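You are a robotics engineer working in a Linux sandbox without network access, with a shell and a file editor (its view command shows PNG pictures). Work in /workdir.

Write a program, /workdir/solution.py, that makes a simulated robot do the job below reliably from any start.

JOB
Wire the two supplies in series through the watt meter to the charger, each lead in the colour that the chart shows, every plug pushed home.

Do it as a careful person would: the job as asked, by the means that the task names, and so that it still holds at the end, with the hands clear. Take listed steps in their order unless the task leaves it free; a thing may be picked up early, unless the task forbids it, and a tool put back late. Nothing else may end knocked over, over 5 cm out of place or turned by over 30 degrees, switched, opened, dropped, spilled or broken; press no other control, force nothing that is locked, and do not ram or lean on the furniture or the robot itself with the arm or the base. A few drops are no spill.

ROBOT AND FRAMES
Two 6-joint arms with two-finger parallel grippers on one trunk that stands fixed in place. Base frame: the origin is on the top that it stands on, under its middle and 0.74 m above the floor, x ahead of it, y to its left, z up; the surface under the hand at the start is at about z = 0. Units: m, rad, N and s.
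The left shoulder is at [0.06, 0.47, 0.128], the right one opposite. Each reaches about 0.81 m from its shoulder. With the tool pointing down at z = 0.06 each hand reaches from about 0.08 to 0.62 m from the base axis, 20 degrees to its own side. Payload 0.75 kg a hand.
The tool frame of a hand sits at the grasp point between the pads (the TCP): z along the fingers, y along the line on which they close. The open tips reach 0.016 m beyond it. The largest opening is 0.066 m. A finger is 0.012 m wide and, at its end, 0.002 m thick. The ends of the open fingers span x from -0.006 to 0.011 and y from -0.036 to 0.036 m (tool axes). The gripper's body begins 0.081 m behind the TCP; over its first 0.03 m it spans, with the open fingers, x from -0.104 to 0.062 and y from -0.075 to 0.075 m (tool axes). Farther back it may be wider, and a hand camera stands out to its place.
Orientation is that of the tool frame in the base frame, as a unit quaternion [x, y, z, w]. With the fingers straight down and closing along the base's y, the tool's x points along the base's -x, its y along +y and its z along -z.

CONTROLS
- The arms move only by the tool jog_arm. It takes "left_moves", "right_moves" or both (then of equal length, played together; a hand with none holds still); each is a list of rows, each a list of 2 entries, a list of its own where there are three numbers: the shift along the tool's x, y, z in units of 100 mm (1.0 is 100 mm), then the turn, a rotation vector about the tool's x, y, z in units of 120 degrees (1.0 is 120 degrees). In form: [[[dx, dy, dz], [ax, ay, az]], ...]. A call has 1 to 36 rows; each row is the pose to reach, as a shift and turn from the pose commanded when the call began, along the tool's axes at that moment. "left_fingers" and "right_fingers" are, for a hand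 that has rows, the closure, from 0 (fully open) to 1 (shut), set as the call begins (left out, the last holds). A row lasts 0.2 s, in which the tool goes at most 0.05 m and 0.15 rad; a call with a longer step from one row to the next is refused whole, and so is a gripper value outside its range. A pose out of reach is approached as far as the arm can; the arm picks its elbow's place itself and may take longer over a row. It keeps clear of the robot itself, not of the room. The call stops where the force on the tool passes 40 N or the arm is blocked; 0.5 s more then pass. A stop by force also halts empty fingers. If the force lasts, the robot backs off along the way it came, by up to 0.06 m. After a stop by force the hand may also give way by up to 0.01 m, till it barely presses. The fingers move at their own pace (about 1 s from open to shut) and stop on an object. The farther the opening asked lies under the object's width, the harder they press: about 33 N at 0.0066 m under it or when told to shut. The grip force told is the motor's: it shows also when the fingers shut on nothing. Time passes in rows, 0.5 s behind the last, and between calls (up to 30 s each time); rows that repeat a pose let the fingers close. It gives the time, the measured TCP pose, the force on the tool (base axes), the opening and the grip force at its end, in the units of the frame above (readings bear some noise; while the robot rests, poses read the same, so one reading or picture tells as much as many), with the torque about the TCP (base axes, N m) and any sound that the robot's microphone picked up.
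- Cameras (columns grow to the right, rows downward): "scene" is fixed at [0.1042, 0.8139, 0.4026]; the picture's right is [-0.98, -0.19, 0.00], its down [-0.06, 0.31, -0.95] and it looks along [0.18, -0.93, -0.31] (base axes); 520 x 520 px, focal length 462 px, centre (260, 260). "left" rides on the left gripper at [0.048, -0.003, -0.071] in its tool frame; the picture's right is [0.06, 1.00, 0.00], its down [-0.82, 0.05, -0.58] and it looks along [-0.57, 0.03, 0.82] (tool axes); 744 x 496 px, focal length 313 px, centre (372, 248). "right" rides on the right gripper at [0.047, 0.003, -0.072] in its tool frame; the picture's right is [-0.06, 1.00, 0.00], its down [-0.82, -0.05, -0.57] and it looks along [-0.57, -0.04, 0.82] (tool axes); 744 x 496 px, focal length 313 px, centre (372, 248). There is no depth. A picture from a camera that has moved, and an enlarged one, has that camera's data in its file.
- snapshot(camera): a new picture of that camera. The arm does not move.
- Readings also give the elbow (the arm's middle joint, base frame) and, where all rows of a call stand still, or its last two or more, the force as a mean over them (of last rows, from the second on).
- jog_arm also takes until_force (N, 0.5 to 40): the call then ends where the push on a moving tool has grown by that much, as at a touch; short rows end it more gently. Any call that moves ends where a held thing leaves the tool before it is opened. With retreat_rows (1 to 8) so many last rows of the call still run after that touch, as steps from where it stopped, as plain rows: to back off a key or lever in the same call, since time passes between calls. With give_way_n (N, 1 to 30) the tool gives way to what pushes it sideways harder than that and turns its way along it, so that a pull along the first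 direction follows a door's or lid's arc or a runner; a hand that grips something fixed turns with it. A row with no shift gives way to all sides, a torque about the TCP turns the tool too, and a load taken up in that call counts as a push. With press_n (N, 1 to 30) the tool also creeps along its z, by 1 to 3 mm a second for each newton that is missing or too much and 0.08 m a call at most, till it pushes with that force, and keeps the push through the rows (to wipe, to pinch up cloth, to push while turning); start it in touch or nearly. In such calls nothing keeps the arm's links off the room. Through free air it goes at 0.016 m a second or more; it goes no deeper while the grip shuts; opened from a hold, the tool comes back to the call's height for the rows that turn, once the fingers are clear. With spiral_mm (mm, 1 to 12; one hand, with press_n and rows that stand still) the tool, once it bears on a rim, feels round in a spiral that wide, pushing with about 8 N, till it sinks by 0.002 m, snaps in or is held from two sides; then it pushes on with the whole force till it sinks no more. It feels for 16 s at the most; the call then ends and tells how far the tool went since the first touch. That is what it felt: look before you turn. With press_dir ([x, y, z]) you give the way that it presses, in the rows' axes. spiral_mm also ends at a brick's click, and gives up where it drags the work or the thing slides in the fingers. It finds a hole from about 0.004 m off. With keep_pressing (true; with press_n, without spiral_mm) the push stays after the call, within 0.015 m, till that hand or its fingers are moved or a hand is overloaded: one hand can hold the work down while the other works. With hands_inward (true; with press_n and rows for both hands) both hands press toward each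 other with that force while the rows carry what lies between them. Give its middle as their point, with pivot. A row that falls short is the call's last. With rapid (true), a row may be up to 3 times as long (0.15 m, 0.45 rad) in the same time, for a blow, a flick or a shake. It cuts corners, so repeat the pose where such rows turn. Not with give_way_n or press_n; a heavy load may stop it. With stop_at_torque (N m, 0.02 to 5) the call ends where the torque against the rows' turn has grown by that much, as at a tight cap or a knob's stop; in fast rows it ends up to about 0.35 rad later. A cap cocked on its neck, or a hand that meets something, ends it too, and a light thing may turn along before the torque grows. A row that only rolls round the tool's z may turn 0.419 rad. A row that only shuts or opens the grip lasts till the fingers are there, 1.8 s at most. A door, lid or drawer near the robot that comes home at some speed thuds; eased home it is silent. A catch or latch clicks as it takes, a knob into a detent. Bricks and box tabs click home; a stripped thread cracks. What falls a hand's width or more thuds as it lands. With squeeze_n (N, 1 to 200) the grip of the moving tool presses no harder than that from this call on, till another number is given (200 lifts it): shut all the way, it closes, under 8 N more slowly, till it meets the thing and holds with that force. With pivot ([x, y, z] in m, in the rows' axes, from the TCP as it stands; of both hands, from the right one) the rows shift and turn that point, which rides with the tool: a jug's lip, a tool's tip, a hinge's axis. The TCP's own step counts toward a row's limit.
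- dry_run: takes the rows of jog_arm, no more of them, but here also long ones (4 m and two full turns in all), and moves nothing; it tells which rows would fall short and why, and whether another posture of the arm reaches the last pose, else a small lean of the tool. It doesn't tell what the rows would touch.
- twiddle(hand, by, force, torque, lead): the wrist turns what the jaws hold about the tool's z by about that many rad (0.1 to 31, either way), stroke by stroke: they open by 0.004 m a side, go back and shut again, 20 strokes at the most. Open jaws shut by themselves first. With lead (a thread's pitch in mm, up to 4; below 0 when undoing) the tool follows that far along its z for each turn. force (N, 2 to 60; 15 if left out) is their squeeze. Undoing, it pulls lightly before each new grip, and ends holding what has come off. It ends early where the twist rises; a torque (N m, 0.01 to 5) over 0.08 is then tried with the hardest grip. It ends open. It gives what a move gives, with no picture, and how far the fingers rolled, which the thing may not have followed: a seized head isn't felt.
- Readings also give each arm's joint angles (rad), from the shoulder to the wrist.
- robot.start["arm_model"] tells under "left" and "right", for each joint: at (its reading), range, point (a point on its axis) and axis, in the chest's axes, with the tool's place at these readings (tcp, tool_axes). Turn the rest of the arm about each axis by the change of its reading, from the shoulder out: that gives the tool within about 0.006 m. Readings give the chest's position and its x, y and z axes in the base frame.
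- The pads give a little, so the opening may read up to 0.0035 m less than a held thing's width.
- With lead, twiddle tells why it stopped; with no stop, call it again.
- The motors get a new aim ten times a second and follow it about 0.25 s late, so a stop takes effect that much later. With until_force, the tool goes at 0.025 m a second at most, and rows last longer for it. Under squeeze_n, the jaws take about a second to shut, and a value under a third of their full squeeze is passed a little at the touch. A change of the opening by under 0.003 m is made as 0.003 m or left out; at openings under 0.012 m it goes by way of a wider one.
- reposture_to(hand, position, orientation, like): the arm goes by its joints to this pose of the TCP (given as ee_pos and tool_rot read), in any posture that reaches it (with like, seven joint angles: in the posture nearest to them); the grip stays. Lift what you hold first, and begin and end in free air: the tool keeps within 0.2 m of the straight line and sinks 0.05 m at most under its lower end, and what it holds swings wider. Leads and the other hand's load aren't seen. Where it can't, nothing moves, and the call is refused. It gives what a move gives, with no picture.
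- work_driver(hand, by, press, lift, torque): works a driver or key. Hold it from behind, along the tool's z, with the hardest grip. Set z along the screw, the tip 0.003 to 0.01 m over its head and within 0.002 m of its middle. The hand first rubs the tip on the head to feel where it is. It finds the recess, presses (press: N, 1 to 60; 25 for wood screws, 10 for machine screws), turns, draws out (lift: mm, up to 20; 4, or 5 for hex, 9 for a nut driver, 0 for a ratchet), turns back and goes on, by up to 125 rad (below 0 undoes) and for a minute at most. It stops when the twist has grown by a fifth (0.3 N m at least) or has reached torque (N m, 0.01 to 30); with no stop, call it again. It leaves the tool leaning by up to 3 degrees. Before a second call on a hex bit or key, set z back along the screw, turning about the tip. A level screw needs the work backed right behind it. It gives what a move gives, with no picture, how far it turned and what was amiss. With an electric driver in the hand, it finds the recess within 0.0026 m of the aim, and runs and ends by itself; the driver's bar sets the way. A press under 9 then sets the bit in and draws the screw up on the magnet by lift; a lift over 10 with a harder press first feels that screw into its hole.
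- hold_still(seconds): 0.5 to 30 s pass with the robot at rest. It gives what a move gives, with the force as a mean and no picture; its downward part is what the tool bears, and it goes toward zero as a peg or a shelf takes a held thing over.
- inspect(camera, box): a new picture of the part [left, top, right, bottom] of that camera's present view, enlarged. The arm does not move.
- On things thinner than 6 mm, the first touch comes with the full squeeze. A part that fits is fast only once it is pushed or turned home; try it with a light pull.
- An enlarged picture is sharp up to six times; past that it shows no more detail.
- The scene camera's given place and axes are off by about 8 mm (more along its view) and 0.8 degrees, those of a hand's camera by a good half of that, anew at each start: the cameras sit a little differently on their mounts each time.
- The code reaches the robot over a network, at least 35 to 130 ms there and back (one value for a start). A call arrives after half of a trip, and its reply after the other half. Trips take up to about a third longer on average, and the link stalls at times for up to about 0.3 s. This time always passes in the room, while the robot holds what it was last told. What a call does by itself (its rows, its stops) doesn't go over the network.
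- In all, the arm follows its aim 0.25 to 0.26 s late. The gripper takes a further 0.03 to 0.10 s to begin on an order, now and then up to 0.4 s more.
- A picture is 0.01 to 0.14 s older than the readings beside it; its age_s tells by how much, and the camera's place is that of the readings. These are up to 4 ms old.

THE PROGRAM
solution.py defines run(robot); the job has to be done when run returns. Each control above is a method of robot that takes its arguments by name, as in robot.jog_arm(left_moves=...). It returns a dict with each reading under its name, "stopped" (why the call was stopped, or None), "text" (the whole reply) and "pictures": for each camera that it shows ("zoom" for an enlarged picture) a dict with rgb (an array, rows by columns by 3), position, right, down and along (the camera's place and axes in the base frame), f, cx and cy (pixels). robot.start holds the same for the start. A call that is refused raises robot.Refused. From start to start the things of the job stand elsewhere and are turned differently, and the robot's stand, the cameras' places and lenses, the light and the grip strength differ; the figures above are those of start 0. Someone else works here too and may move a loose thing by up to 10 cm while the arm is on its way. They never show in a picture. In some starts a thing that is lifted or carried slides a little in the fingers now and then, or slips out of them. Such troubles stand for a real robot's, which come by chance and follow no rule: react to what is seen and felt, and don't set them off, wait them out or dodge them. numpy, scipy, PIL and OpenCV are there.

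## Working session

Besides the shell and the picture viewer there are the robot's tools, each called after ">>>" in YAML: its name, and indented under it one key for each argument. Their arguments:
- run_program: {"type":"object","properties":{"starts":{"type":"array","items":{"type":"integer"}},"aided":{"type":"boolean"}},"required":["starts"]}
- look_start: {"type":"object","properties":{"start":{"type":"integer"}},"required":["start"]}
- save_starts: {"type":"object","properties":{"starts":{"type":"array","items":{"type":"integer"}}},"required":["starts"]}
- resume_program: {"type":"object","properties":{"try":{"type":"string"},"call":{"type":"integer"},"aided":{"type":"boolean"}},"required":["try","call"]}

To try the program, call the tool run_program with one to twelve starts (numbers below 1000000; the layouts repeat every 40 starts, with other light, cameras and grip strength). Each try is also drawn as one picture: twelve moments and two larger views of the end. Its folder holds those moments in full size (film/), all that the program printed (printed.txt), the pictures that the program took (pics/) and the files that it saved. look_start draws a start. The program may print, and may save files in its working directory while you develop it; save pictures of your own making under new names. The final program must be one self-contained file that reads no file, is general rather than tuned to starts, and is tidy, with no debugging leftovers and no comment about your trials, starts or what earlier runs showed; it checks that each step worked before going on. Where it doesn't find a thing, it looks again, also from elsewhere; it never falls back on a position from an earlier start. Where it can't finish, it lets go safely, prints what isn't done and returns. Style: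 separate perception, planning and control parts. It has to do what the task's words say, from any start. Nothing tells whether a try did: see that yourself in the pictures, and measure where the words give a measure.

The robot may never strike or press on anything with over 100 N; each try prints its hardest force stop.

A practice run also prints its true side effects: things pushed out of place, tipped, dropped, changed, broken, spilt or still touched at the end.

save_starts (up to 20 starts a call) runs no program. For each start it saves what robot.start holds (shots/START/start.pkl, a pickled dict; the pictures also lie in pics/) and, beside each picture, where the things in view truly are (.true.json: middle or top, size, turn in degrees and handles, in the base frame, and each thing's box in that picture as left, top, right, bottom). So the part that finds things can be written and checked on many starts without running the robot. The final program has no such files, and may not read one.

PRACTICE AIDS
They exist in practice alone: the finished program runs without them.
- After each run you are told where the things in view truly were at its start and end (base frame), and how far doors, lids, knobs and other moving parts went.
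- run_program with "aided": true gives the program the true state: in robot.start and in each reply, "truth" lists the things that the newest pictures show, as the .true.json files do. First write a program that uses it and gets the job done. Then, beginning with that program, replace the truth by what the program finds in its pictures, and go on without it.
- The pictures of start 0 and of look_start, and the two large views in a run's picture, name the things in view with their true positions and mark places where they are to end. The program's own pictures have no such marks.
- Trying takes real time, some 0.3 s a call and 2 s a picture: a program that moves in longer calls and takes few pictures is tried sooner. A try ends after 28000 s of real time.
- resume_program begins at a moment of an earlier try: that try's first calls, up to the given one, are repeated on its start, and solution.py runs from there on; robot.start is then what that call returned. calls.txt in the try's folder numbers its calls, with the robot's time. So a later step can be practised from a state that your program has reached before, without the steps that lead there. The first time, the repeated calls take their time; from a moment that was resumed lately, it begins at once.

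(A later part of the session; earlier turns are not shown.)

```bash
cd /workdir && cat src/a_head.py src/a_kinematics.py src/b_view.py src/m_arm.py
```

```text
"""Wire two supplies in series through a watt meter to a charger with five banana leads.

The file has four parts: the known shapes of the things, perception, planning and control.
Lengths are in metres and angles in radians. The rig's frame has its origin on the bench under
the middle of the front panel, x into the panel, y to the left and z up. A plug's frame has its
origin where the pin leaves the body, x along the pin and z up.
"""
import functools
import itertools
from dataclasses import dataclass, field

import cv2
import numpy as np
from scipy import ndimage
from scipy.spatial.distance import cdist
from scipy.spatial.transform import Rotation

# ======================================================================================
# Known shapes
# ======================================================================================

MM = 0.001
DEG = np.pi / 180

# Socket name: (place along the panel, brightness of the panel between disc and white rim).
SOCKETS = {
    "supply 1 -": (0.2625, 0.7), "supply 1 +": (0.2225, 0.7),
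    "supply 2 -": (0.1675, 0.7), "supply 2 +": (0.1275, 0.7),
    "meter in -": (0.0638, 0.2), "meter in +": (0.0238, 0.2),
    "meter out -": (-0.0280, 0.2), "meter out +": (-0.0680, 0.2),
    "charger -": (-0.1520, 0.03), "charger +": (-0.1920, 0.03),
}
# The chart's links: the two sockets of each, the left one first, and its lead's colour.
LINKS = {
    ("supply 1 -", "meter in -"): "black", ("supply 1 +", "supply 2 -"): "yellow",
    ("supply 2 +", "meter in +"): "red", ("meter out -", "charger -"): "black",
    ("meter out +", "charger +"): "red",
}
SOCKET_HEIGHT = 0.042
RIM_RADIUS, RIM_WIDTH = 9.2 * MM, 0.9 * MM
RIG_HALF_WIDTH, BOX_HALF_WIDTH, RIG_DEPTH, RIG_HEIGHT = 0.2975, 0.2855, 0.175, 0.086
# Bare places on the front edge of the boxes' tops: (place along the panel, height).
RIG_TOPS = [(0.147, 0.077)] + [(y, 0.081) for y in (0.06, 0.03, 0.0, -0.03, -0.06)] + [(-0.16, 0.084), (-0.22, 0.084)]

BODY_LENGTH, BODY_HALF, BODY_ROUND = 30 * MM, 6.45 * MM, 3.0 * MM
PIN_LENGTH, PIN_RADIUS, PIN_ROUND = 16.9 * MM, 1.92 * MM, 0.8 * MM
BOOT_LENGTH, BOOT_RADII = 8.2 * MM, (4.5 * MM, 2.9 * MM)
CABLE_RADIUS, CABLE_LENGTH = 2.1 * MM, 0.29
TRACED_LENGTH = 0.295

SIDES = ("left", "right")
JOINTS = [0, 1, 3, 4, 5, 6]  # The six joints that turn, among the seven that are read.
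FULL_OPENING = 0.066
FINGERTIP = np.array([0.0095, 0.0, 0.016])  # The shut fingers' corner nearest the camera, in the tool's frame.


def socket_point(name):
    """Middle of a socket's mouth in the rig's frame."""
    return np.array([0.0, SOCKETS[name][0], SOCKET_HEIGHT])


SOCKET_POINTS = np.array([socket_point(name) for name in SOCKETS])


# ======================================================================================
# Geometry
# ======================================================================================

def rotation(vector):
    return Rotation.from_rotvec(vector).as_matrix()


def rotation_vector(matrix):
    return Rotation.from_matrix(matrix).as_rotvec()


def unit(vectors):
    vectors = np.asarray(vectors, float)
    return vectors / np.maximum(np.linalg.norm(vectors, axis=-1, keepdims=True), 1e-12)


def wrap(angle):
    return (angle + np.pi) % (2 * np.pi) - np.pi


class Pose:
    """A rigid placement. `pose(points)` maps points from its frame to the parent's."""

    def __init__(self, p=(0, 0, 0), R=None):
        self.p = np.array(p, float)
        self.R = np.eye(3) if R is None else np.array(R, float)

    @staticmethod
    def flat(x, y, yaw, z=0.0):
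        return Pose([x, y, z], rotation([0, 0, yaw]))

    def __call__(self, points):
        return np.asarray(points, float) @ self.R.T + self.p

    def __matmul__(self, other):
        return Pose(self(other.p), self.R @ other.R)

    @property
    def inverse(self):
        return Pose(-self.R.T @ self.p, self.R.T)

    @property
    def yaw(self):
        return float(np.arctan2(self.R[1, 0], self.R[0, 0]))

    def moved(self, twist):
        """Shifted by twist[:3] and turned about its own origin by twist[3:], in parent axes."""
        return Pose(self.p + twist[:3], rotation(twist[3:]) @ self.R)

    def shifted(self, shift):
        return Pose(self.p + shift, self.R)

    def twist_from(self, other):
        return np.r_[self.p - other.p, rotation_vector(self.R @ other.R.T)]


def hand_axes(yaw, pitch, roll=0.0):
    """A tool that points down, tipped forward by `pitch` and sideways by `roll`, facing `yaw`."""
    return Rotation.from_euler("ZXY", [yaw, roll, np.pi - pitch]).as_matrix()


class Chain:
    """Kinematics of one arm, from the model that the robot tells."""

    def __init__(self, model, chest):
        self.home = np.array(model["at"])[JOINTS]
        self.limits = np.array(model["range"])[JOINTS]
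        self.points = chest(np.array(model["point"])[JOINTS])
        self.axes = unit(np.array(model["axis"])[JOINTS]) @ chest.R.T
        self.tool = chest @ Pose(model["tcp"], Rotation.from_matrix(np.array(model["tool_axes"]).T).as_matrix())

    def links(self, angles):
        """The tool's pose, and each joint's place and axis."""
        carried, points, axes = Pose(), [], []
        for point, axis, turn in zip(self.points, self.axes, Rotation.from_rotvec(
                self.axes * (angles - self.home)[:, None]).as_matrix()):
            points.append(carried(point))
            axes.append(carried.R @ axis)
            carried = carried @ Pose(point - turn @ point, turn)
        return carried @ self.tool, np.array(points), np.array(axes)

    def forward(self, angles):
        return self.links(angles)[0]

    def jacobian(self, angles, at):
        """Twist of a frame at the point `at`, riding on the tool, for each joint's turn."""
        _, points, axes = self.links(angles)
        return np.vstack([np.cross(axes, at - points).T, axes.T])

    def inverse(self, pose, near):
        """Joint angles for a pose, reached smoothly from `near`. None if there are none."""
        angles = np.array(near, float)
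        for _ in range(40):
            tool, points, axes = self.links(angles)
            miss = pose.twist_from(tool)
            if np.abs(miss).max() < 1e-6:
                return angles
            jacobian = np.vstack([np.cross(axes, tool.p - points).T, axes.T])
            step = np.linalg.solve(jacobian.T @ jacobian + 1e-6 * np.eye(6), jacobian.T @ miss)
            angles += step * min(1.0, 0.35 / np.abs(step).max())
        return None

    def allows(self, angles, margin=0.05):
        """Whether these angles are clear of the joints' ends and of a stretched elbow."""
        return bool(angles is not None and angles[2] > 0.3
                    and np.all((angles > self.limits[:, 0] + margin) & (angles < self.limits[:, 1] - margin)))

# ======================================================================================
# Perception: pictures
# ======================================================================================

class View:
    """One picture with its lens, and its camera's pose as the arm reads it.

    A hand adds its joint angles, its opening, the camera's mount and the camera's true pose.
    """

    def __init__(self, picture):
        self.rgb = np.ascontiguousarray(picture["rgb"][..., :3], np.float32)
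        self.f = float(picture["f"])
        self.centre = np.array([picture["cx"], picture["cy"]], float) - 0.5
        axes = np.column_stack([picture["right"], picture["down"], picture["along"]])
        self.read = Pose(picture["position"], Rotation.from_matrix(axes).as_matrix())

    def project(self, points):
        """Pixels of points given in the camera's frame; those behind it fall far outside."""
        depth = points[..., 2:]
        return np.where(depth > 0.01, points[..., :2] / np.maximum(depth, 0.01) * self.f + self.centre, -1e4)

    def rays(self, pixels):
        flat = (pixels - self.centre) / self.f
        return np.concatenate([flat, np.ones_like(flat[..., :1])], -1)

    def shows(self, pixels, margin=1):
        size = np.array(self.rgb.shape[1::-1])
        return np.all((pixels >= margin) & (pixels <= size - 1 - margin), -1)

    def sample(self, pixels):
        """Colours at a two-dimensional array of pixels."""
        return cv2.remap(self.rgb, pixels.astype(np.float32), None, cv2.INTER_LINEAR,
                         borderMode=cv2.BORDER_REPLICATE)


def numeric_jacobian(residuals, pose):
    """Residuals at a pose and their derivatives by its twist."""
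    base = residuals(pose)
    return base, np.column_stack([(residuals(pose.moved(step)) - base) / 1e-5 for step in np.eye(6) * 1e-5])


def robust_pose_fit(residuals, pose, prior, prior_weight, rounds=6):
    """Fit a pose to residuals given in standard deviations, some of which are outliers.

    Returns the pose, the information that the residuals alone hold, and their weights.
    """
    for step in range(rounds):
        values, jacobian = numeric_jacobian(residuals, pose)
        scale = 1.5 * 2.0 ** max(0, rounds - 4 - step)
        weights = 1 / (1 + (values / scale) ** 2) ** 2
        information = jacobian.T @ (jacobian * weights[:, None])
        gradient = jacobian.T @ (values * weights) + prior_weight @ pose.twist_from(prior)
        pose = pose.moved(-np.linalg.solve(information + prior_weight, gradient))
    return pose, information, weights


def parabola_peaks(scores):
    """Place and height of each row's highest value, between samples."""
    best = np.clip(scores.argmax(1), 1, scores.shape[1] - 2)
    low, mid, high = (scores[np.arange(len(scores)), best + k] for k in (-1, 0, 1))
    shift = np.clip((high - low) / np.maximum(2 * (2 * mid - low - high), 1e-9), -1, 1)
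    return best + shift, np.where((mid >= low) & (mid >= high), mid, 0.0)



# ======================================================================================
# Control: one arm and its hand
# ======================================================================================

JOINT_STIFFNESS = np.array([105.0, 265.0, 225.0, 92.0, 92.0, 10.0])
JOINT_FRICTION = np.array([5.5, 9.5, 7.5, 3.5, 3.5, 5.0]) * 1e-3
SNAG_TORQUES = np.array([3.0, 4.0, 5.0, 1.2, 4.5, 1.0])  # More than the joints' friction can account for.


class Setback(Exception):
    """A step didn't work; the job goes on with a new look at the bench."""


class Link:
    """The robot's controls. Keeps the newest readings and commands, and counts the snaps heard."""

    def __init__(self, robot):
        self.robot, self.start, self.reading, self.snaps = robot, robot.start, robot.start, 0
        self.commands = {side: self.pose(side) for side in SIDES}

    def pose(self, side):
        return Pose(self.reading[f"{side}_ee_pos"], Rotation.from_quat(self.reading[f"{side}_tool_rot"]).as_matrix())

    def call(self, control, **arguments):
        try:
            reply = getattr(self.robot, control)(**arguments)
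        except self.robot.Refused as refusal:
            raise Setback(f"{control} was refused: {refusal}") from refusal
        self.snaps += any(sound in str(reply.get("heard")) for sound in ("snap", "click"))
        if "left_ee_pos" in reply:
            self.reading = reply
        if reply.get("stopped"):
            self.commands = {side: self.pose(side) for side in SIDES}
        return reply


class Arm:
    """Moves one arm. Poses and angles are those that its motors read.

    Each joint trails its command by a droop plus a friction band. Both are learnt as the arm
    moves and are commanded on top.
    """

    def __init__(self, robot, side, chain):
        self.robot, self.side, self.chain = robot, side, chain
        self.lag = np.column_stack([np.zeros(6), JOINT_FRICTION])
        self.lag_covariance = np.array([np.diag([4e-3, 0.3 * band]) ** 2 for band in JOINT_FRICTION])

    def told(self, name):
        return self.robot.reading[f"{self.side}_{name}"]

    @property
    def pose(self):
        return self.robot.pose(self.side)

    @property
    def command(self):
        return self.robot.commands[self.side]

    @property
    def angles(self):
        return self.angles_at(self.pose)

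    @property
    def strained(self):
        torques = np.r_[self.told("wrist_force"), self.told("ft_torque")] @ self.chain.jacobian(self.angles, self.pose.p)
        return bool(np.any(np.abs(torques) > SNAG_TORQUES))

    def angles_at(self, pose):
        counted = np.array(self.told("joint angles"))[JOINTS]
        exact = self.chain.inverse(pose, counted)
        return counted if exact is None else exact

    def jog(self, poses, opening=None, **options):
        """Play commanded poses as rows. False if the robot stopped short of the last."""
        for first in range(0, len(poses), 36):
            batch = poses[first:first + 36]
            steps = [self.command.inverse @ pose for pose in batch]
            options[f"{self.side}_moves"] = [
                [(step.p / 0.1).tolist(), (rotation_vector(step.R) / (120 * DEG)).tolist()] for step in steps]
            if opening is not None:
                options[f"{self.side}_fingers"] = float(np.clip(1 - opening / FULL_OPENING, 0, 1))
            if self.robot.call("jog_arm", **options)["stopped"]:
                return False
            self.robot.commands[self.side] = batch[-1]
        return True

    def grip(self, opening):
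        self.jog([self.command] * 3, opening)

    def line(self, start, end, speed):
        """Joint angles, one set a row, that take the tool along a straight line."""
        first, last = self.chain.forward(start), self.chain.forward(end)
        turn = max(np.linalg.norm(last.twist_from(first)[3:]), abs((end - start)[5] - (end - start)[0]))
        count = int(max(1, np.ceil(np.linalg.norm(last.p - first.p) / speed), np.ceil(turn / 0.125)))
        rows = []
        for share in np.arange(1, count + 1) / count:
            blend = start + (end - start) * share
            straight = self.chain.inverse(Pose(first.p + (last.p - first.p) * share, self.chain.forward(blend).R), blend)
            rows.append(straight if self.chain.allows(straight, 0.03) else blend)
        return rows

    def follow(self, rows, opening=None, **options):
        """Command rows of joint angles, splitting any step that is too long for one row."""
        poses = [self.command]
        for pose in map(self.chain.forward, rows):
            start, twist = poses[-1], pose.twist_from(poses[-1])
            count = int(max(np.linalg.norm(twist[:3]) / 0.048, np.linalg.norm(twist[3:]) / 0.144)) + 1
            poses += [start.moved(twist * k / count) for k in range(1, count + 1)]
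        return self.jog(poses[1:], opening, **options)

    def move(self, stops, speed, opening=None):
        """Go through a list of joint angles along straight lines. False if it fell short."""
        rows = [self.angles]
        for stop in stops:
            rows += self.line(rows[-1], stop, speed)
        droop, band = self.lag.T
        ways, pushed = np.zeros(6), []
        for before, after in zip(rows, rows[1:]):
            ways = np.where(np.abs(after - before) > min(1.5e-3, 0.03 / len(rows)), np.sign(after - before), ways)
            pushed.append(after + droop + band * ways)
        if not self.follow(pushed + [pushed[-1]] * 2 + [rows[-1] + droop], opening):
            return False
        self.learn_lag(pushed[-1] - self.angles, ways, rows[-1] - rows[0])
        return True

    def run_up(self, goal, travel, lag):
        """Back off and come to joint angles with every joint sliding the way of `travel`.

        Returns the lag that the joints end with, which the next run should be given.
        """
        ways = np.where(travel < 0, -1.0, 1.0)
        start = goal + lag - ways * np.maximum(np.abs(travel), 4e-3)
        rows = [start - 2 * self.lag[:, 1] * ways] * 3 + list(np.linspace(start, goal + lag, 5)) + [goal + lag] * 2
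        if not self.follow(rows):
            raise Setback(f"the {self.side} arm was stopped")
        return self.angles_at(self.command) - self.angles

    def push(self, goal, lag, point, *forces, speed=0.006):
        """Bear on something at a point of the tool, with one force after the other, in base axes."""
        levers = self.chain.jacobian(goal, self.chain.forward(goal)(point))[:3]
        aims = goal + lag + np.array(forces) @ levers / JOINT_STIFFNESS
        count = 2 + int(np.linalg.norm(self.chain.forward(aims[0]).p - self.command.p) / speed)
        return self.follow([*np.linspace(self.angles_at(self.command), aims[0], count + 1)[1:-1], *aims, aims[-1], aims[-1]])

    def relax(self):
        """Stay in place without bearing on anything."""
        self.push(self.angles, self.lag[:, 0], np.zeros(3), np.zeros(3))

    def learn_lag(self, lags, ways, travel):
        """One Kalman step for each joint's droop and friction band."""
        for joint, (lag, covariance) in enumerate(zip(self.lag, self.lag_covariance)):
            covariance += np.diag([0.006, 0.001]) ** 2 * min(np.abs(travel).max(), 0.5) + np.eye(2) * 2e-4 ** 2
            if ways[joint]:
                row = np.array([1.0, ways[joint]])
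                gain = covariance @ row / (row @ covariance @ row + 1.5e-3 ** 2)
                lag += gain * np.clip(lags[joint] - row @ lag, -0.012, 0.012)
                covariance -= np.outer(gain, row @ covariance)
            lag[1] = np.clip(lag[1], 0.0, 2.5 * JOINT_FRICTION[joint])


class Hand:
    """An arm with its fingers and camera. Poses are true ones, as far as the calibration knows."""

    def __init__(self, robot, side, calibration):
        self.robot, self.side, self.calibration = robot, side, calibration
        self.sign = 1 if side == "left" else -1
        self.arm = Arm(robot, side, calibration.chains[side])
        self.lens = View(robot.start["pictures"][side])
        self.mount = self.told_mount = self.arm.pose.inverse @ self.lens.read
        self.home = self.arm.angles

    @property
    def pose(self):
        return self.calibration.tool(self.side, self.arm.angles)

    @property
    def opening(self):
        return self.arm.told("opening")

    def posture(self, pose):
        """Joint angles that put the tool at a pose. None if it is out of reach."""
        seed = self.home.copy()
        seed[5] += self.sign * (pose @ Pose(R=hand_axes(0, 0))).yaw
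        angles = self.calibration.angles(self.side, pose, seed)
        if angles is not None:
            angles[5] = wrap(angles[5])
        return angles if self.arm.chain.allows(angles) else None

    def near(self, point):
        """Whether a point is close enough to the shoulder to be worth trying."""
        return np.linalg.norm(point[:2] - self.arm.chain.points[0, :2]) < 0.7

    def reaches(self, *poses):
        return all(self.posture(pose) is not None for pose in poses)

    def needed(self, pose):
        angles = self.posture(pose)
        if angles is None:
            raise Setback(f"a pose is out of the {self.side} arm's reach")
        return angles

    def go(self, *poses, speed=0.04, opening=None):
        """Move through poses; the last has to be reached."""
        stops = [self.posture(pose) for pose in poses[:-1]] + [self.needed(poses[-1])]
        if not self.arm.move([stop for stop in stops if stop is not None], speed, opening):
            raise Setback(f"the {self.side} arm was stopped")

    def carry(self, pose):
        """Take what the hand holds to a pose, bit by bit. If it snags, go back to the start."""
        start, first, last = self.pose, self.arm.angles, self.needed(pose)
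        stops = self.arm.line(first, last, 0.006)
        for stop in stops[:-2][3::4] + [last]:
            moved = self.arm.move([stop], 0.013)
            if self.opening < 0.5 * MM or (not moved and "left the tool" in self.robot.reading["text"]):
                raise Setback("the lead slipped out of the hand")
            if not moved or self.arm.strained:
                note("snag", np.round(self.arm.told("wrist_force")), self.pose.p * 1000)
                self.go(start, speed=0.015)
                raise Setback("the lead snagged")

    def behind_camera(self, place, axes):
        """The tool's pose, with these axes, that has the camera at this place."""
        return Pose(place - axes @ self.told_mount.p, axes)

    def look(self, points=None):
        """A picture, enlarged to the part that holds these points if any are given."""
        if points is None:
            picture = self.robot.call("snapshot", camera=self.side)["pictures"][self.side]
        else:
            size = np.array(self.lens.rgb.shape[1::-1])
            pixels = np.clip(self.lens.project((self.pose @ self.mount).inverse(points)), 0, size)
            half = np.maximum(np.ptp(pixels, axis=0) / 2, 50)
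            middle = np.clip((pixels.min(0) + pixels.max(0)) / 2, half, size - half)
            box = np.round(np.r_[middle - half, middle + half]).astype(int).tolist()
            picture = self.robot.call("inspect", camera=self.side, box=box)["pictures"]["zoom"]
        view = View(picture)
        view.side, view.opening = self.side, self.opening
        view.angles = self.arm.angles_at(view.read @ self.told_mount.inverse)
        return self.placed(view)

    def placed(self, view):
        """The view with its camera's true pose by the present calibration."""
        view.mount = self.mount
        view.camera = self.calibration.tool(self.side, view.angles) @ self.mount
        return view
```

```bash
cd /workdir && cat src/k_plan.py src/n_insertion.py
```

```text
# ======================================================================================
# Planning
# ======================================================================================

DRAG_COST, HOOKING_COST = 1.5, 3.0
GRIP_POINT = FINGERTIP - [4.5 * MM, 0, 4.5 * MM]  # The spot between the pads that a plug's axis passes.


@dataclass
class Grip:
    """A way to hold a plug: how far behind its front, the hand's angles to it, and the opening before.

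    `floor` is the lowest that the fingertips go.
    """
    behind: float = 19 * MM
    pitch: float = 15 * DEG
    roll: float = 0.0
    yaw: float = 0.0
    opening: float = 0.028
    floor: float = 0.5 * MM

    @property
    def awkwardness(self):
        return (abs(self.behind - Grip.behind) / 0.03 + abs(self.pitch - Grip.pitch) + 2 * abs(self.roll)
                + 2 * abs(self.yaw) + (Grip.opening - self.opening) / 0.04)

    def tool(self, plug):
        """The tool's pose for a plug at this pose, which may be rolled or a little tipped."""
        tip = np.arcsin(plug.R[2, 0])
        axes = hand_axes(plug.yaw + self.yaw, self.pitch + (tip if abs(tip) > 12 * DEG else 0), self.roll)
        tool = Pose(plug([-self.behind, 0, 0]) - axes @ GRIP_POINT, axes)
        lowest = tool(FINGERTIP + np.outer([-1, 1], [0, self.opening / 2, 0]))[:, 2].min()
        return tool.shifted([0, 0, max(0.0, self.floor - lowest)])


GRIPS = sorted((Grip(behind * MM, pitch * DEG, roll * DEG, yaw * DEG, opening)
                for behind, pitch in ((19, 15), (22, 15), (25, 15), (15, 27), (19, 27), (22, 27), (25, 27))
                for roll, yaw in ((0, 0), (-12, 0), (12, 0), (0, -12), (0, 12))
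                for opening in (0.028, 0.021)), key=lambda grip: grip.awkwardness)
CABLE_GRIP = Grip(behind=0.0, pitch=0.0, opening=0.02, floor=-0.5 * MM)


@dataclass
class Step:
    """Take a plug and push it into a socket or lay it down at a spot; or drag it by its cable."""
    cost: float
    hand: "Hand"
    plug: Plug
    grip: Grip
    socket: str = None
    spot: Pose = None
    on_cable: Pose = None
    shift: np.ndarray = None


@functools.lru_cache
def hand_outline(opening):
    """Points on the fingers, the gripper's body and the camera, in the tool's frame."""
    fingers = [[x, side * (opening / 2 + outer * min(0.003 + 0.43 * up, 0.04)), FINGERTIP[2] - up]
               for up in np.arange(0, 0.095, 0.005) for x in (-0.004 - 0.3 * up, FINGERTIP[0] + 0.12 * up)
               for side in (-1, 1) for outer in (0, 0.5, 1)]
    body = [[x, y, -0.081] for x in np.linspace(-0.104, 0.062, 5) for y in np.linspace(-0.075, 0.075, 5)]
    return np.array(fingers + body + [[0.07, y, -0.055] for y in (-0.025, 0.025)])


def box_distances(points, low, high):
    return np.linalg.norm(np.maximum(np.maximum(low - points, points - high), 0), axis=-1)


def clearance(rig, filled, tool, opening):
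    """The least distance from the hand to the rig, to the plugs in it and to the robot's feet."""
    points = tool(hand_outline(opening))
    local = rig.inverse(points)
    distances = [box_distances(local, [0, -BOX_HALF_WIDTH, 0], [RIG_DEPTH, BOX_HALF_WIDTH, RIG_HEIGHT]),
                 box_distances(local, [-0.004, -RIG_HALF_WIDTH, 0], [RIG_DEPTH, RIG_HALF_WIDTH, 0.014])]
    distances += [box_distances(local - socket_point(name), [-BODY_LENGTH - 0.006, -BODY_HALF, -BODY_HALF],
                                [0, BODY_HALF, BODY_HALF]) for name in filled]
    distances += [np.linalg.norm(points[:, :2] - middle, axis=1) - 0.6 * radius for middle, radius in ROBOT_FEET]
    return min(values.min() for values in distances)


def passes(points, others, distance):
    """Whether two rows of points come this near to each other, seen from above."""
    return cdist(points[:, :2], others[:, :2]).min(initial=np.inf) < distance


def within(loop, point):
    """From 0 for a point well outside a loop of cable to 1 for one on or inside it, seen from above."""
    depth = cv2.pointPolygonTest(loop[:, :2].astype(np.float32), (float(point[0]), float(point[1])), True)
    return float(np.clip(1 + depth / 0.02, 0, 1))


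def between_pads(plug):
    """Where shutting fingers put a plug that lies at this pose in the tool's frame."""
    along = unit(plug.R[:, 0] * [1, 0, 1])
    return Pose(plug.p * [1, 0, 1], np.column_stack([along, [0, 1, 0], np.cross(along, [0, 1, 0])]))


def upright(held):
    """A held plug's pose in the tool's frame, rolled about its axis to lie square to the pads."""
    along = held.R[:, 0]
    across = unit([0, 1, 0] - along * along[1])
    return Pose(held.p, np.column_stack([along, across, np.cross(along, across)]))


def before_socket(rig, name, gap, height=0.0):
    """A plug's pose with its pin's tip `gap` before a socket's mouth."""
    return rig @ Pose(socket_point(name) + [-PIN_LENGTH - gap, 0, height])


class Planner:
    """Chooses the next step. It remembers the grips that didn't work."""

    def __init__(self, hands, links):
        self.hands, self.links, self.missed = hands, links, []

    def next_step(self, bench):
        """The cheapest step; a link that is begun comes first. None if there is none."""
        steps = []
        for link, lead in bench.leads.items():
            link_cost = -6.0 if any(plug.socket for plug in lead) else self.covering(bench, link)
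            for plug in (plug for plug in lead if not plug.socket):
                for step in self.steps_with(bench, link, plug):
                    step.cost += link_cost + 3 * max(0.0, 1.0 - plug.score)
                    steps.append(step)
        return min(steps, key=lambda step: step.cost, default=None)

    def steps_with(self, bench, link, plug):
        """The steps that a loose plug allows. It is dragged only where it is hard to take."""
        steps, onward, loops = [], [], bench.loops_over(plug)
        for hand in self.hands:
            cost, grip = self.best_grip(bench, hand, plug)
            sockets = [name for name in link if grip and name not in bench.seated]
            for socket in sockets:
                step = self.step_to(bench, hand, plug, grip, socket, link)
                if step:
                    onward.append(step.cost + sum(self.tangling(bench, plug, mate, socket, link)
                                                  for mate in bench.leads[link] if mate is not plug))
                    way = np.linspace(plug.middle, before_socket(bench.rig, socket, 0.03).p, 80)
                    step.cost = onward[-1] + cost + HOOKING_COST * any(passes(way, loop, 4 * MM) for loop in loops)
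                    steps.append(step)
        if min((step.cost for step in steps), default=np.inf) > min(onward, default=0.0) + DRAG_COST:
            step = self.drag(bench, plug, bench.leads[link], loops)
            if step:
                step.cost += min(onward, default=1.0)
                steps.append(step)
        return steps

    @staticmethod
    def covering(bench, link):
        """A cost for the other leads' plugs that this link's cable will hang round.

        It is less for those whose own sockets lie within the link.
        """
        left, right = (socket_point(name)[1] for name in link)
        turn = np.linspace(0, np.pi, 40)
        depth = min(0.205 - 0.38 * (left - right), 0.158)
        loop = bench.rig(np.column_stack([-depth * np.abs(np.sin(turn)) ** 0.7,
                                          (left + right + (left - right) * np.cos(turn)) / 2, 0 * turn]))
        return sum((0.5 if all(right < socket_point(name)[1] < left for name in other) else 2.0) * within(loop, plug.middle)
                   for other, lead in bench.leads.items() if other != link for plug in lead if not plug.socket)

    @staticmethod
    def tangling(bench, plug, mate, socket, link):
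        """A cost for taking a lead's first plug towards its mate or across it."""
        if mate.socket:
            return 0.0
        side = 1 if plug.middle[1] > mate.middle[1] else -1
        spread = side * (bench.rig(socket_point(socket))[1] - mate.middle[1])
        return 10 * np.clip(0.08 - spread, 0, 0.15) + 1.5 * ((socket == link[0]) != (side > 0))

    def best_grip(self, bench, hand, plug):
        """The cost of the best grip that this hand can reach, and that grip."""
        best, anchored = (np.inf, None), bench.anchored(plug)
        for grip in GRIPS if hand.near(plug.middle) else []:
            if grip.awkwardness >= best[0]:
                break
            cost = grip.awkwardness + self.hindrance(bench, plug.mat, anchored, plug.pose, grip)
            cost += 3 * plug.mat.clutter(plug.pose, patch(np.linspace(-60, 0, 21), [0, 3]), but=plug.colour)
            if cost < best[0] and self.comes_down_on(hand, grip.tool(plug.pose)):
                best = (cost, grip)
        return best

    @staticmethod
    def comes_down_on(hand, tool):
        return hand.reaches(tool, tool.shifted([0, 0, 0.07]))

    def hindrance(self, bench, mat, anchored, place, grip, half_width=BODY_HALF):
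        """A cost for what the hand would hit, come down on or shut in when it grips at a place."""
        tool = grip.tool(place)
        room = clearance(bench.rig, bench.seated, tool, grip.opening)
        if room < 2 * MM:
            return np.inf
        swept = patch(-grip.behind / MM + np.arange(-6, 7, 3), np.arange(half_width / MM + 4.5, grip.opening / 2 / MM + 4.6, 1.5))
        between = box_distances(tool.inverse(anchored), [-0.008, -grip.opening / 2, -0.08], [0.012, grip.opening / 2, 0.02])
        repeats = sum(0.3 * (np.linalg.norm(tool.p - other.p) < 0.02)
                      + 0.8 * np.exp(-(np.linalg.norm(tool.twist_from(other) * np.repeat([1, 0.02], 3)) / 0.004) ** 2)
                      for other in self.missed)
        return (10 * mat.clutter(place, swept) + 2 * max(0.0, 1 - room / 0.012) ** 2 + repeats
                + 6 * max(0.0, 1 - between.min(initial=1.0) / (8 * MM)))

    def drag(self, bench, plug, lead, loops):
        """The step that drags a plug into the open by its cable. None if there is none."""
        cable, anchored = bench.cable(plug, plug.mat), bench.anchored(plug)
        shifts = [length * np.array([np.cos(turn), np.sin(turn), 0])
                  for length in (0.035, 0.06, 0.09, 0.12) for turn in np.arange(0, 360, 30) * DEG]
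        after = [2 * np.linalg.norm(shift) + 0.5 * self.hindrance(bench, plug.mat, anchored, plug.pose.shifted(shift), Grip())
                 + 0.5 * HOOKING_COST * max((within(loop, plug.middle + shift) for loop in loops), default=0.0)
                 for shift in shifts]
        steps = []
        for index, way in itertools.product(range(3, 30, 2), (1, -1)):
            towards = unit(cable[index - 2] - cable[index + 2])
            place = Pose.flat(*cable[index, :2], np.arctan2(way * towards[1], way * towards[0]), CABLE_RADIUS)
            others = anchored[cdist(anchored, cable[:index + 8]).min(1) > 4 * MM]
            taking = self.hindrance(bench, plug.mat, others, place, CABLE_GRIP, CABLE_RADIUS) if cable[index, 2] < 0.015 else np.inf
            for shift, cost in zip(shifts, after):
                taut = any(np.linalg.norm(place.p + shift - mate.tail) > CABLE_LENGTH - index * CABLE_STEP - 0.03
                           for mate in lead if mate.socket)
                if not taut and not passes(np.linspace(place.p, place.p + shift, 30), others, 6 * MM):
                    cost += DRAG_COST + taking + 0.02 * index + 0.1 * abs(place.yaw) + 0.5 * (1 + unit(shift) @ towards) ** 2
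                    steps += [Step(cost + 0.2 * (hand.sign * place.p[1] < 0), hand, plug, CABLE_GRIP, on_cable=place, shift=shift)
                              for hand in self.hands if hand.near(place.p) and np.isfinite(cost)]
        for step in sorted(steps, key=lambda step: step.cost)[:150]:
            tool = CABLE_GRIP.tool(step.on_cable)
            end = tool.shifted(step.shift)
            if clearance(bench.rig, bench.seated, end, 0.01) > 0.01 and all(self.comes_down_on(step.hand, pose) for pose in (end, tool)):
                return step
        return None

    def serves(self, bench, hand, socket):
        """Whether a hand can push a plug into this socket, with some reach to spare."""
        return hand.reaches(*(Grip().tool(before_socket(bench.rig, socket, gap, height)).shifted([0, -0.008 * hand.sign, 0])
                              for gap, height in ((-0.035, 0), (0.03, 0.06))))

    def hand_for(self, rig, socket):
        """The hand on a socket's side."""
        return max(self.hands, key=lambda hand: hand.sign * rig(socket_point(socket))[1])

    def step_to(self, bench, hand, plug, grip, socket, link):
        """The step that brings a plug to a socket, or else to where the other hand can take it over."""
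        if self.serves(bench, hand, socket):
            stretch = max(0.0, 0.05 - hand.sign * bench.rig(socket_point(socket))[1])
            return Step(2 * stretch, hand, plug, grip, socket=socket)
        spots = [Pose.flat(x, y, bench.rig.yaw, BODY_HALF) for x in bench.rig.p[0] - np.arange(0.06, 0.2, 0.015)
                 for y in -hand.sign * np.arange(-0.02, 0.07, 0.01)]
        anchors = [bench.seated[name].tail for name in link if name in bench.seated]

        def cost(spot):
            clutter = bench.map_over(spot.p).clutter(spot, patch(np.arange(-45, 20, 4), [0, 4, 8, 12, 16, 20]))
            return (8 * clutter + 3 * abs(spot.p[0] - bench.rig.p[0] + 0.1) + 3 * hand.sign * spot.p[1]
                    + sum(30 * max(0.0, np.linalg.norm(spot.p - anchor) - 0.2) for anchor in anchors))

        for spot in sorted(spots, key=cost):
            if all(other.reaches(Grip().tool(spot), Grip().tool(spot).shifted([0, -0.01 * other.sign, 0.07])) for other in self.hands):
                return Step(1.0 + cost(spot), hand, plug, grip, spot=spot)
        return None

    def brace(self, rig, helper, socket):
        """Where the idle hand can press the rig down, near this socket but clear of the other hand."""
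        for y, height in sorted(RIG_TOPS, key=lambda top: helper.sign * top[0]):
            axes = hand_axes(rig.yaw, 20 * DEG, -helper.sign * 25 * DEG)
            tool = Pose(rig([0.016, y, height + 0.004]) - axes @ [0, 0, FINGERTIP[2]], axes)
            if helper.sign * (y - socket_point(socket)[1]) > 0.155 and helper.reaches(tool, tool.shifted([0, 0, 0.08])):
                return tool
        return None


# ======================================================================================
# Control: one plug into one socket
# ======================================================================================

ENTERED = 5.5 * MM  # From this depth on, a pin is past its socket's funnel.
CLASPED = 9.0 * MM  # From this depth on, the socket holds the plug by itself.


class Insertion:
    """A held plug on the axis of a socket. `mouth` is the tool's pose with the pin's tip in the mouth."""

    def __init__(self, hand, axes, tip, mouth):
        self.hand, self.axes, self.tip, self.mouth = hand, axes, tip, mouth
        self.snaps_before = hand.robot.snaps
        self.travel = self.angles_for([4 * MM, 0, 0]) - self.angles_for([-4 * MM, 0, 0])
        self.lags = [hand.arm.lag[:, 0] + hand.arm.lag[:, 1] * np.sign(self.travel)]

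    @property
    def place(self):
        """The pin's tip from the socket's mouth, in the rig's axes."""
        return (self.hand.pose(self.tip) - self.mouth(self.tip)) @ self.axes

    @property
    def depth(self):
        return self.place[0]

    @property
    def snapped(self):
        return self.hand.robot.snaps > self.snaps_before

    @property
    def lag(self):
        return np.mean(self.lags[-3:], 0)

    def angles_for(self, place):
        return self.hand.needed(self.mouth.shifted(self.axes @ place))

    def come_to(self, place):
        self.lags.append(self.hand.arm.run_up(self.angles_for(place), self.travel, self.lag))
        note("come", (self.place - place) * 1000)

    def push(self, force, place, speed=0.006):
        went_on = self.hand.arm.push(self.angles_for(place), self.lag, self.tip, force * self.axes[:, 0], speed=speed)
        note("push", force, self.place * 1000, np.round(self.hand.arm.told("wrist_force")), self.hand.robot.snaps, went_on)
        return went_on

    def press(self, force):
        """Push along the axis. A push near the robot's force limit has to be brisk to come about."""
        return self.push(force, [self.depth + 1 * MM, 0, 0], 0.006 if force < 38 else 0.024)

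    def sound(self, sight_line):
        """Touch the panel above the hole. A picture tells the socket's direction; this tells how far it is."""
        self.come_to([-4 * MM, 0, 6 * MM])
        self.push(5, [0, 0, 6 * MM])
        if abs(self.depth) > 3.5 * MM:
            return False
        self.mouth = self.mouth.shifted(sight_line * self.depth / (sight_line @ self.axes[:, 0]))
        return True

    def wiggle(self, force, sideways):
        """Bear on the funnel and push sideways all round, so that the pin slips to its middle."""
        turn = np.arctan2(-self.place[2], -self.place[1]) + np.r_[0, np.linspace(0, 2 * np.pi, 11)]
        forces = [[force, sideways * np.cos(angle), sideways * np.sin(angle)] for angle in turn] + [[force, 0, 0]]
        lag = (self.lag + self.hand.arm.lag[:, 0]) / 2
        self.hand.arm.push(self.angles_for([self.depth + 1 * MM, 0, 0]), lag, self.tip, *forces @ self.axes.T)
        note("push", "w%d" % sideways, self.place * 1000)

    def enter(self):
        """Slide the pin into the hole with little force. False if it is caught at the mouth."""
        for _ in range(3):
            self.come_to([-1.5 * MM, 0, 0])
            if np.linalg.norm(self.place[1:]) < 0.9 * MM:
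                break
        self.push(4, [2 * MM, 0, 0])
        for force, sideways in ((8, 2), (9, 4), (10, 6), (11, 7)):
            if self.depth < ENTERED:
                self.wiggle(force, sideways)
        return self.depth > ENTERED

    def back_out(self):
        """Draw the pin straight out, to a little before the panel."""
        self.hand.arm.relax()
        for force in (0, 6, 12, 18, 24):
            if self.depth > -3 * MM:
                self.hand.arm.push(self.angles_for([-8 * MM, 0, 0]), self.hand.arm.lag[:, 0], self.tip, -force * self.axes[:, 0])
        self.hand.arm.relax()
```

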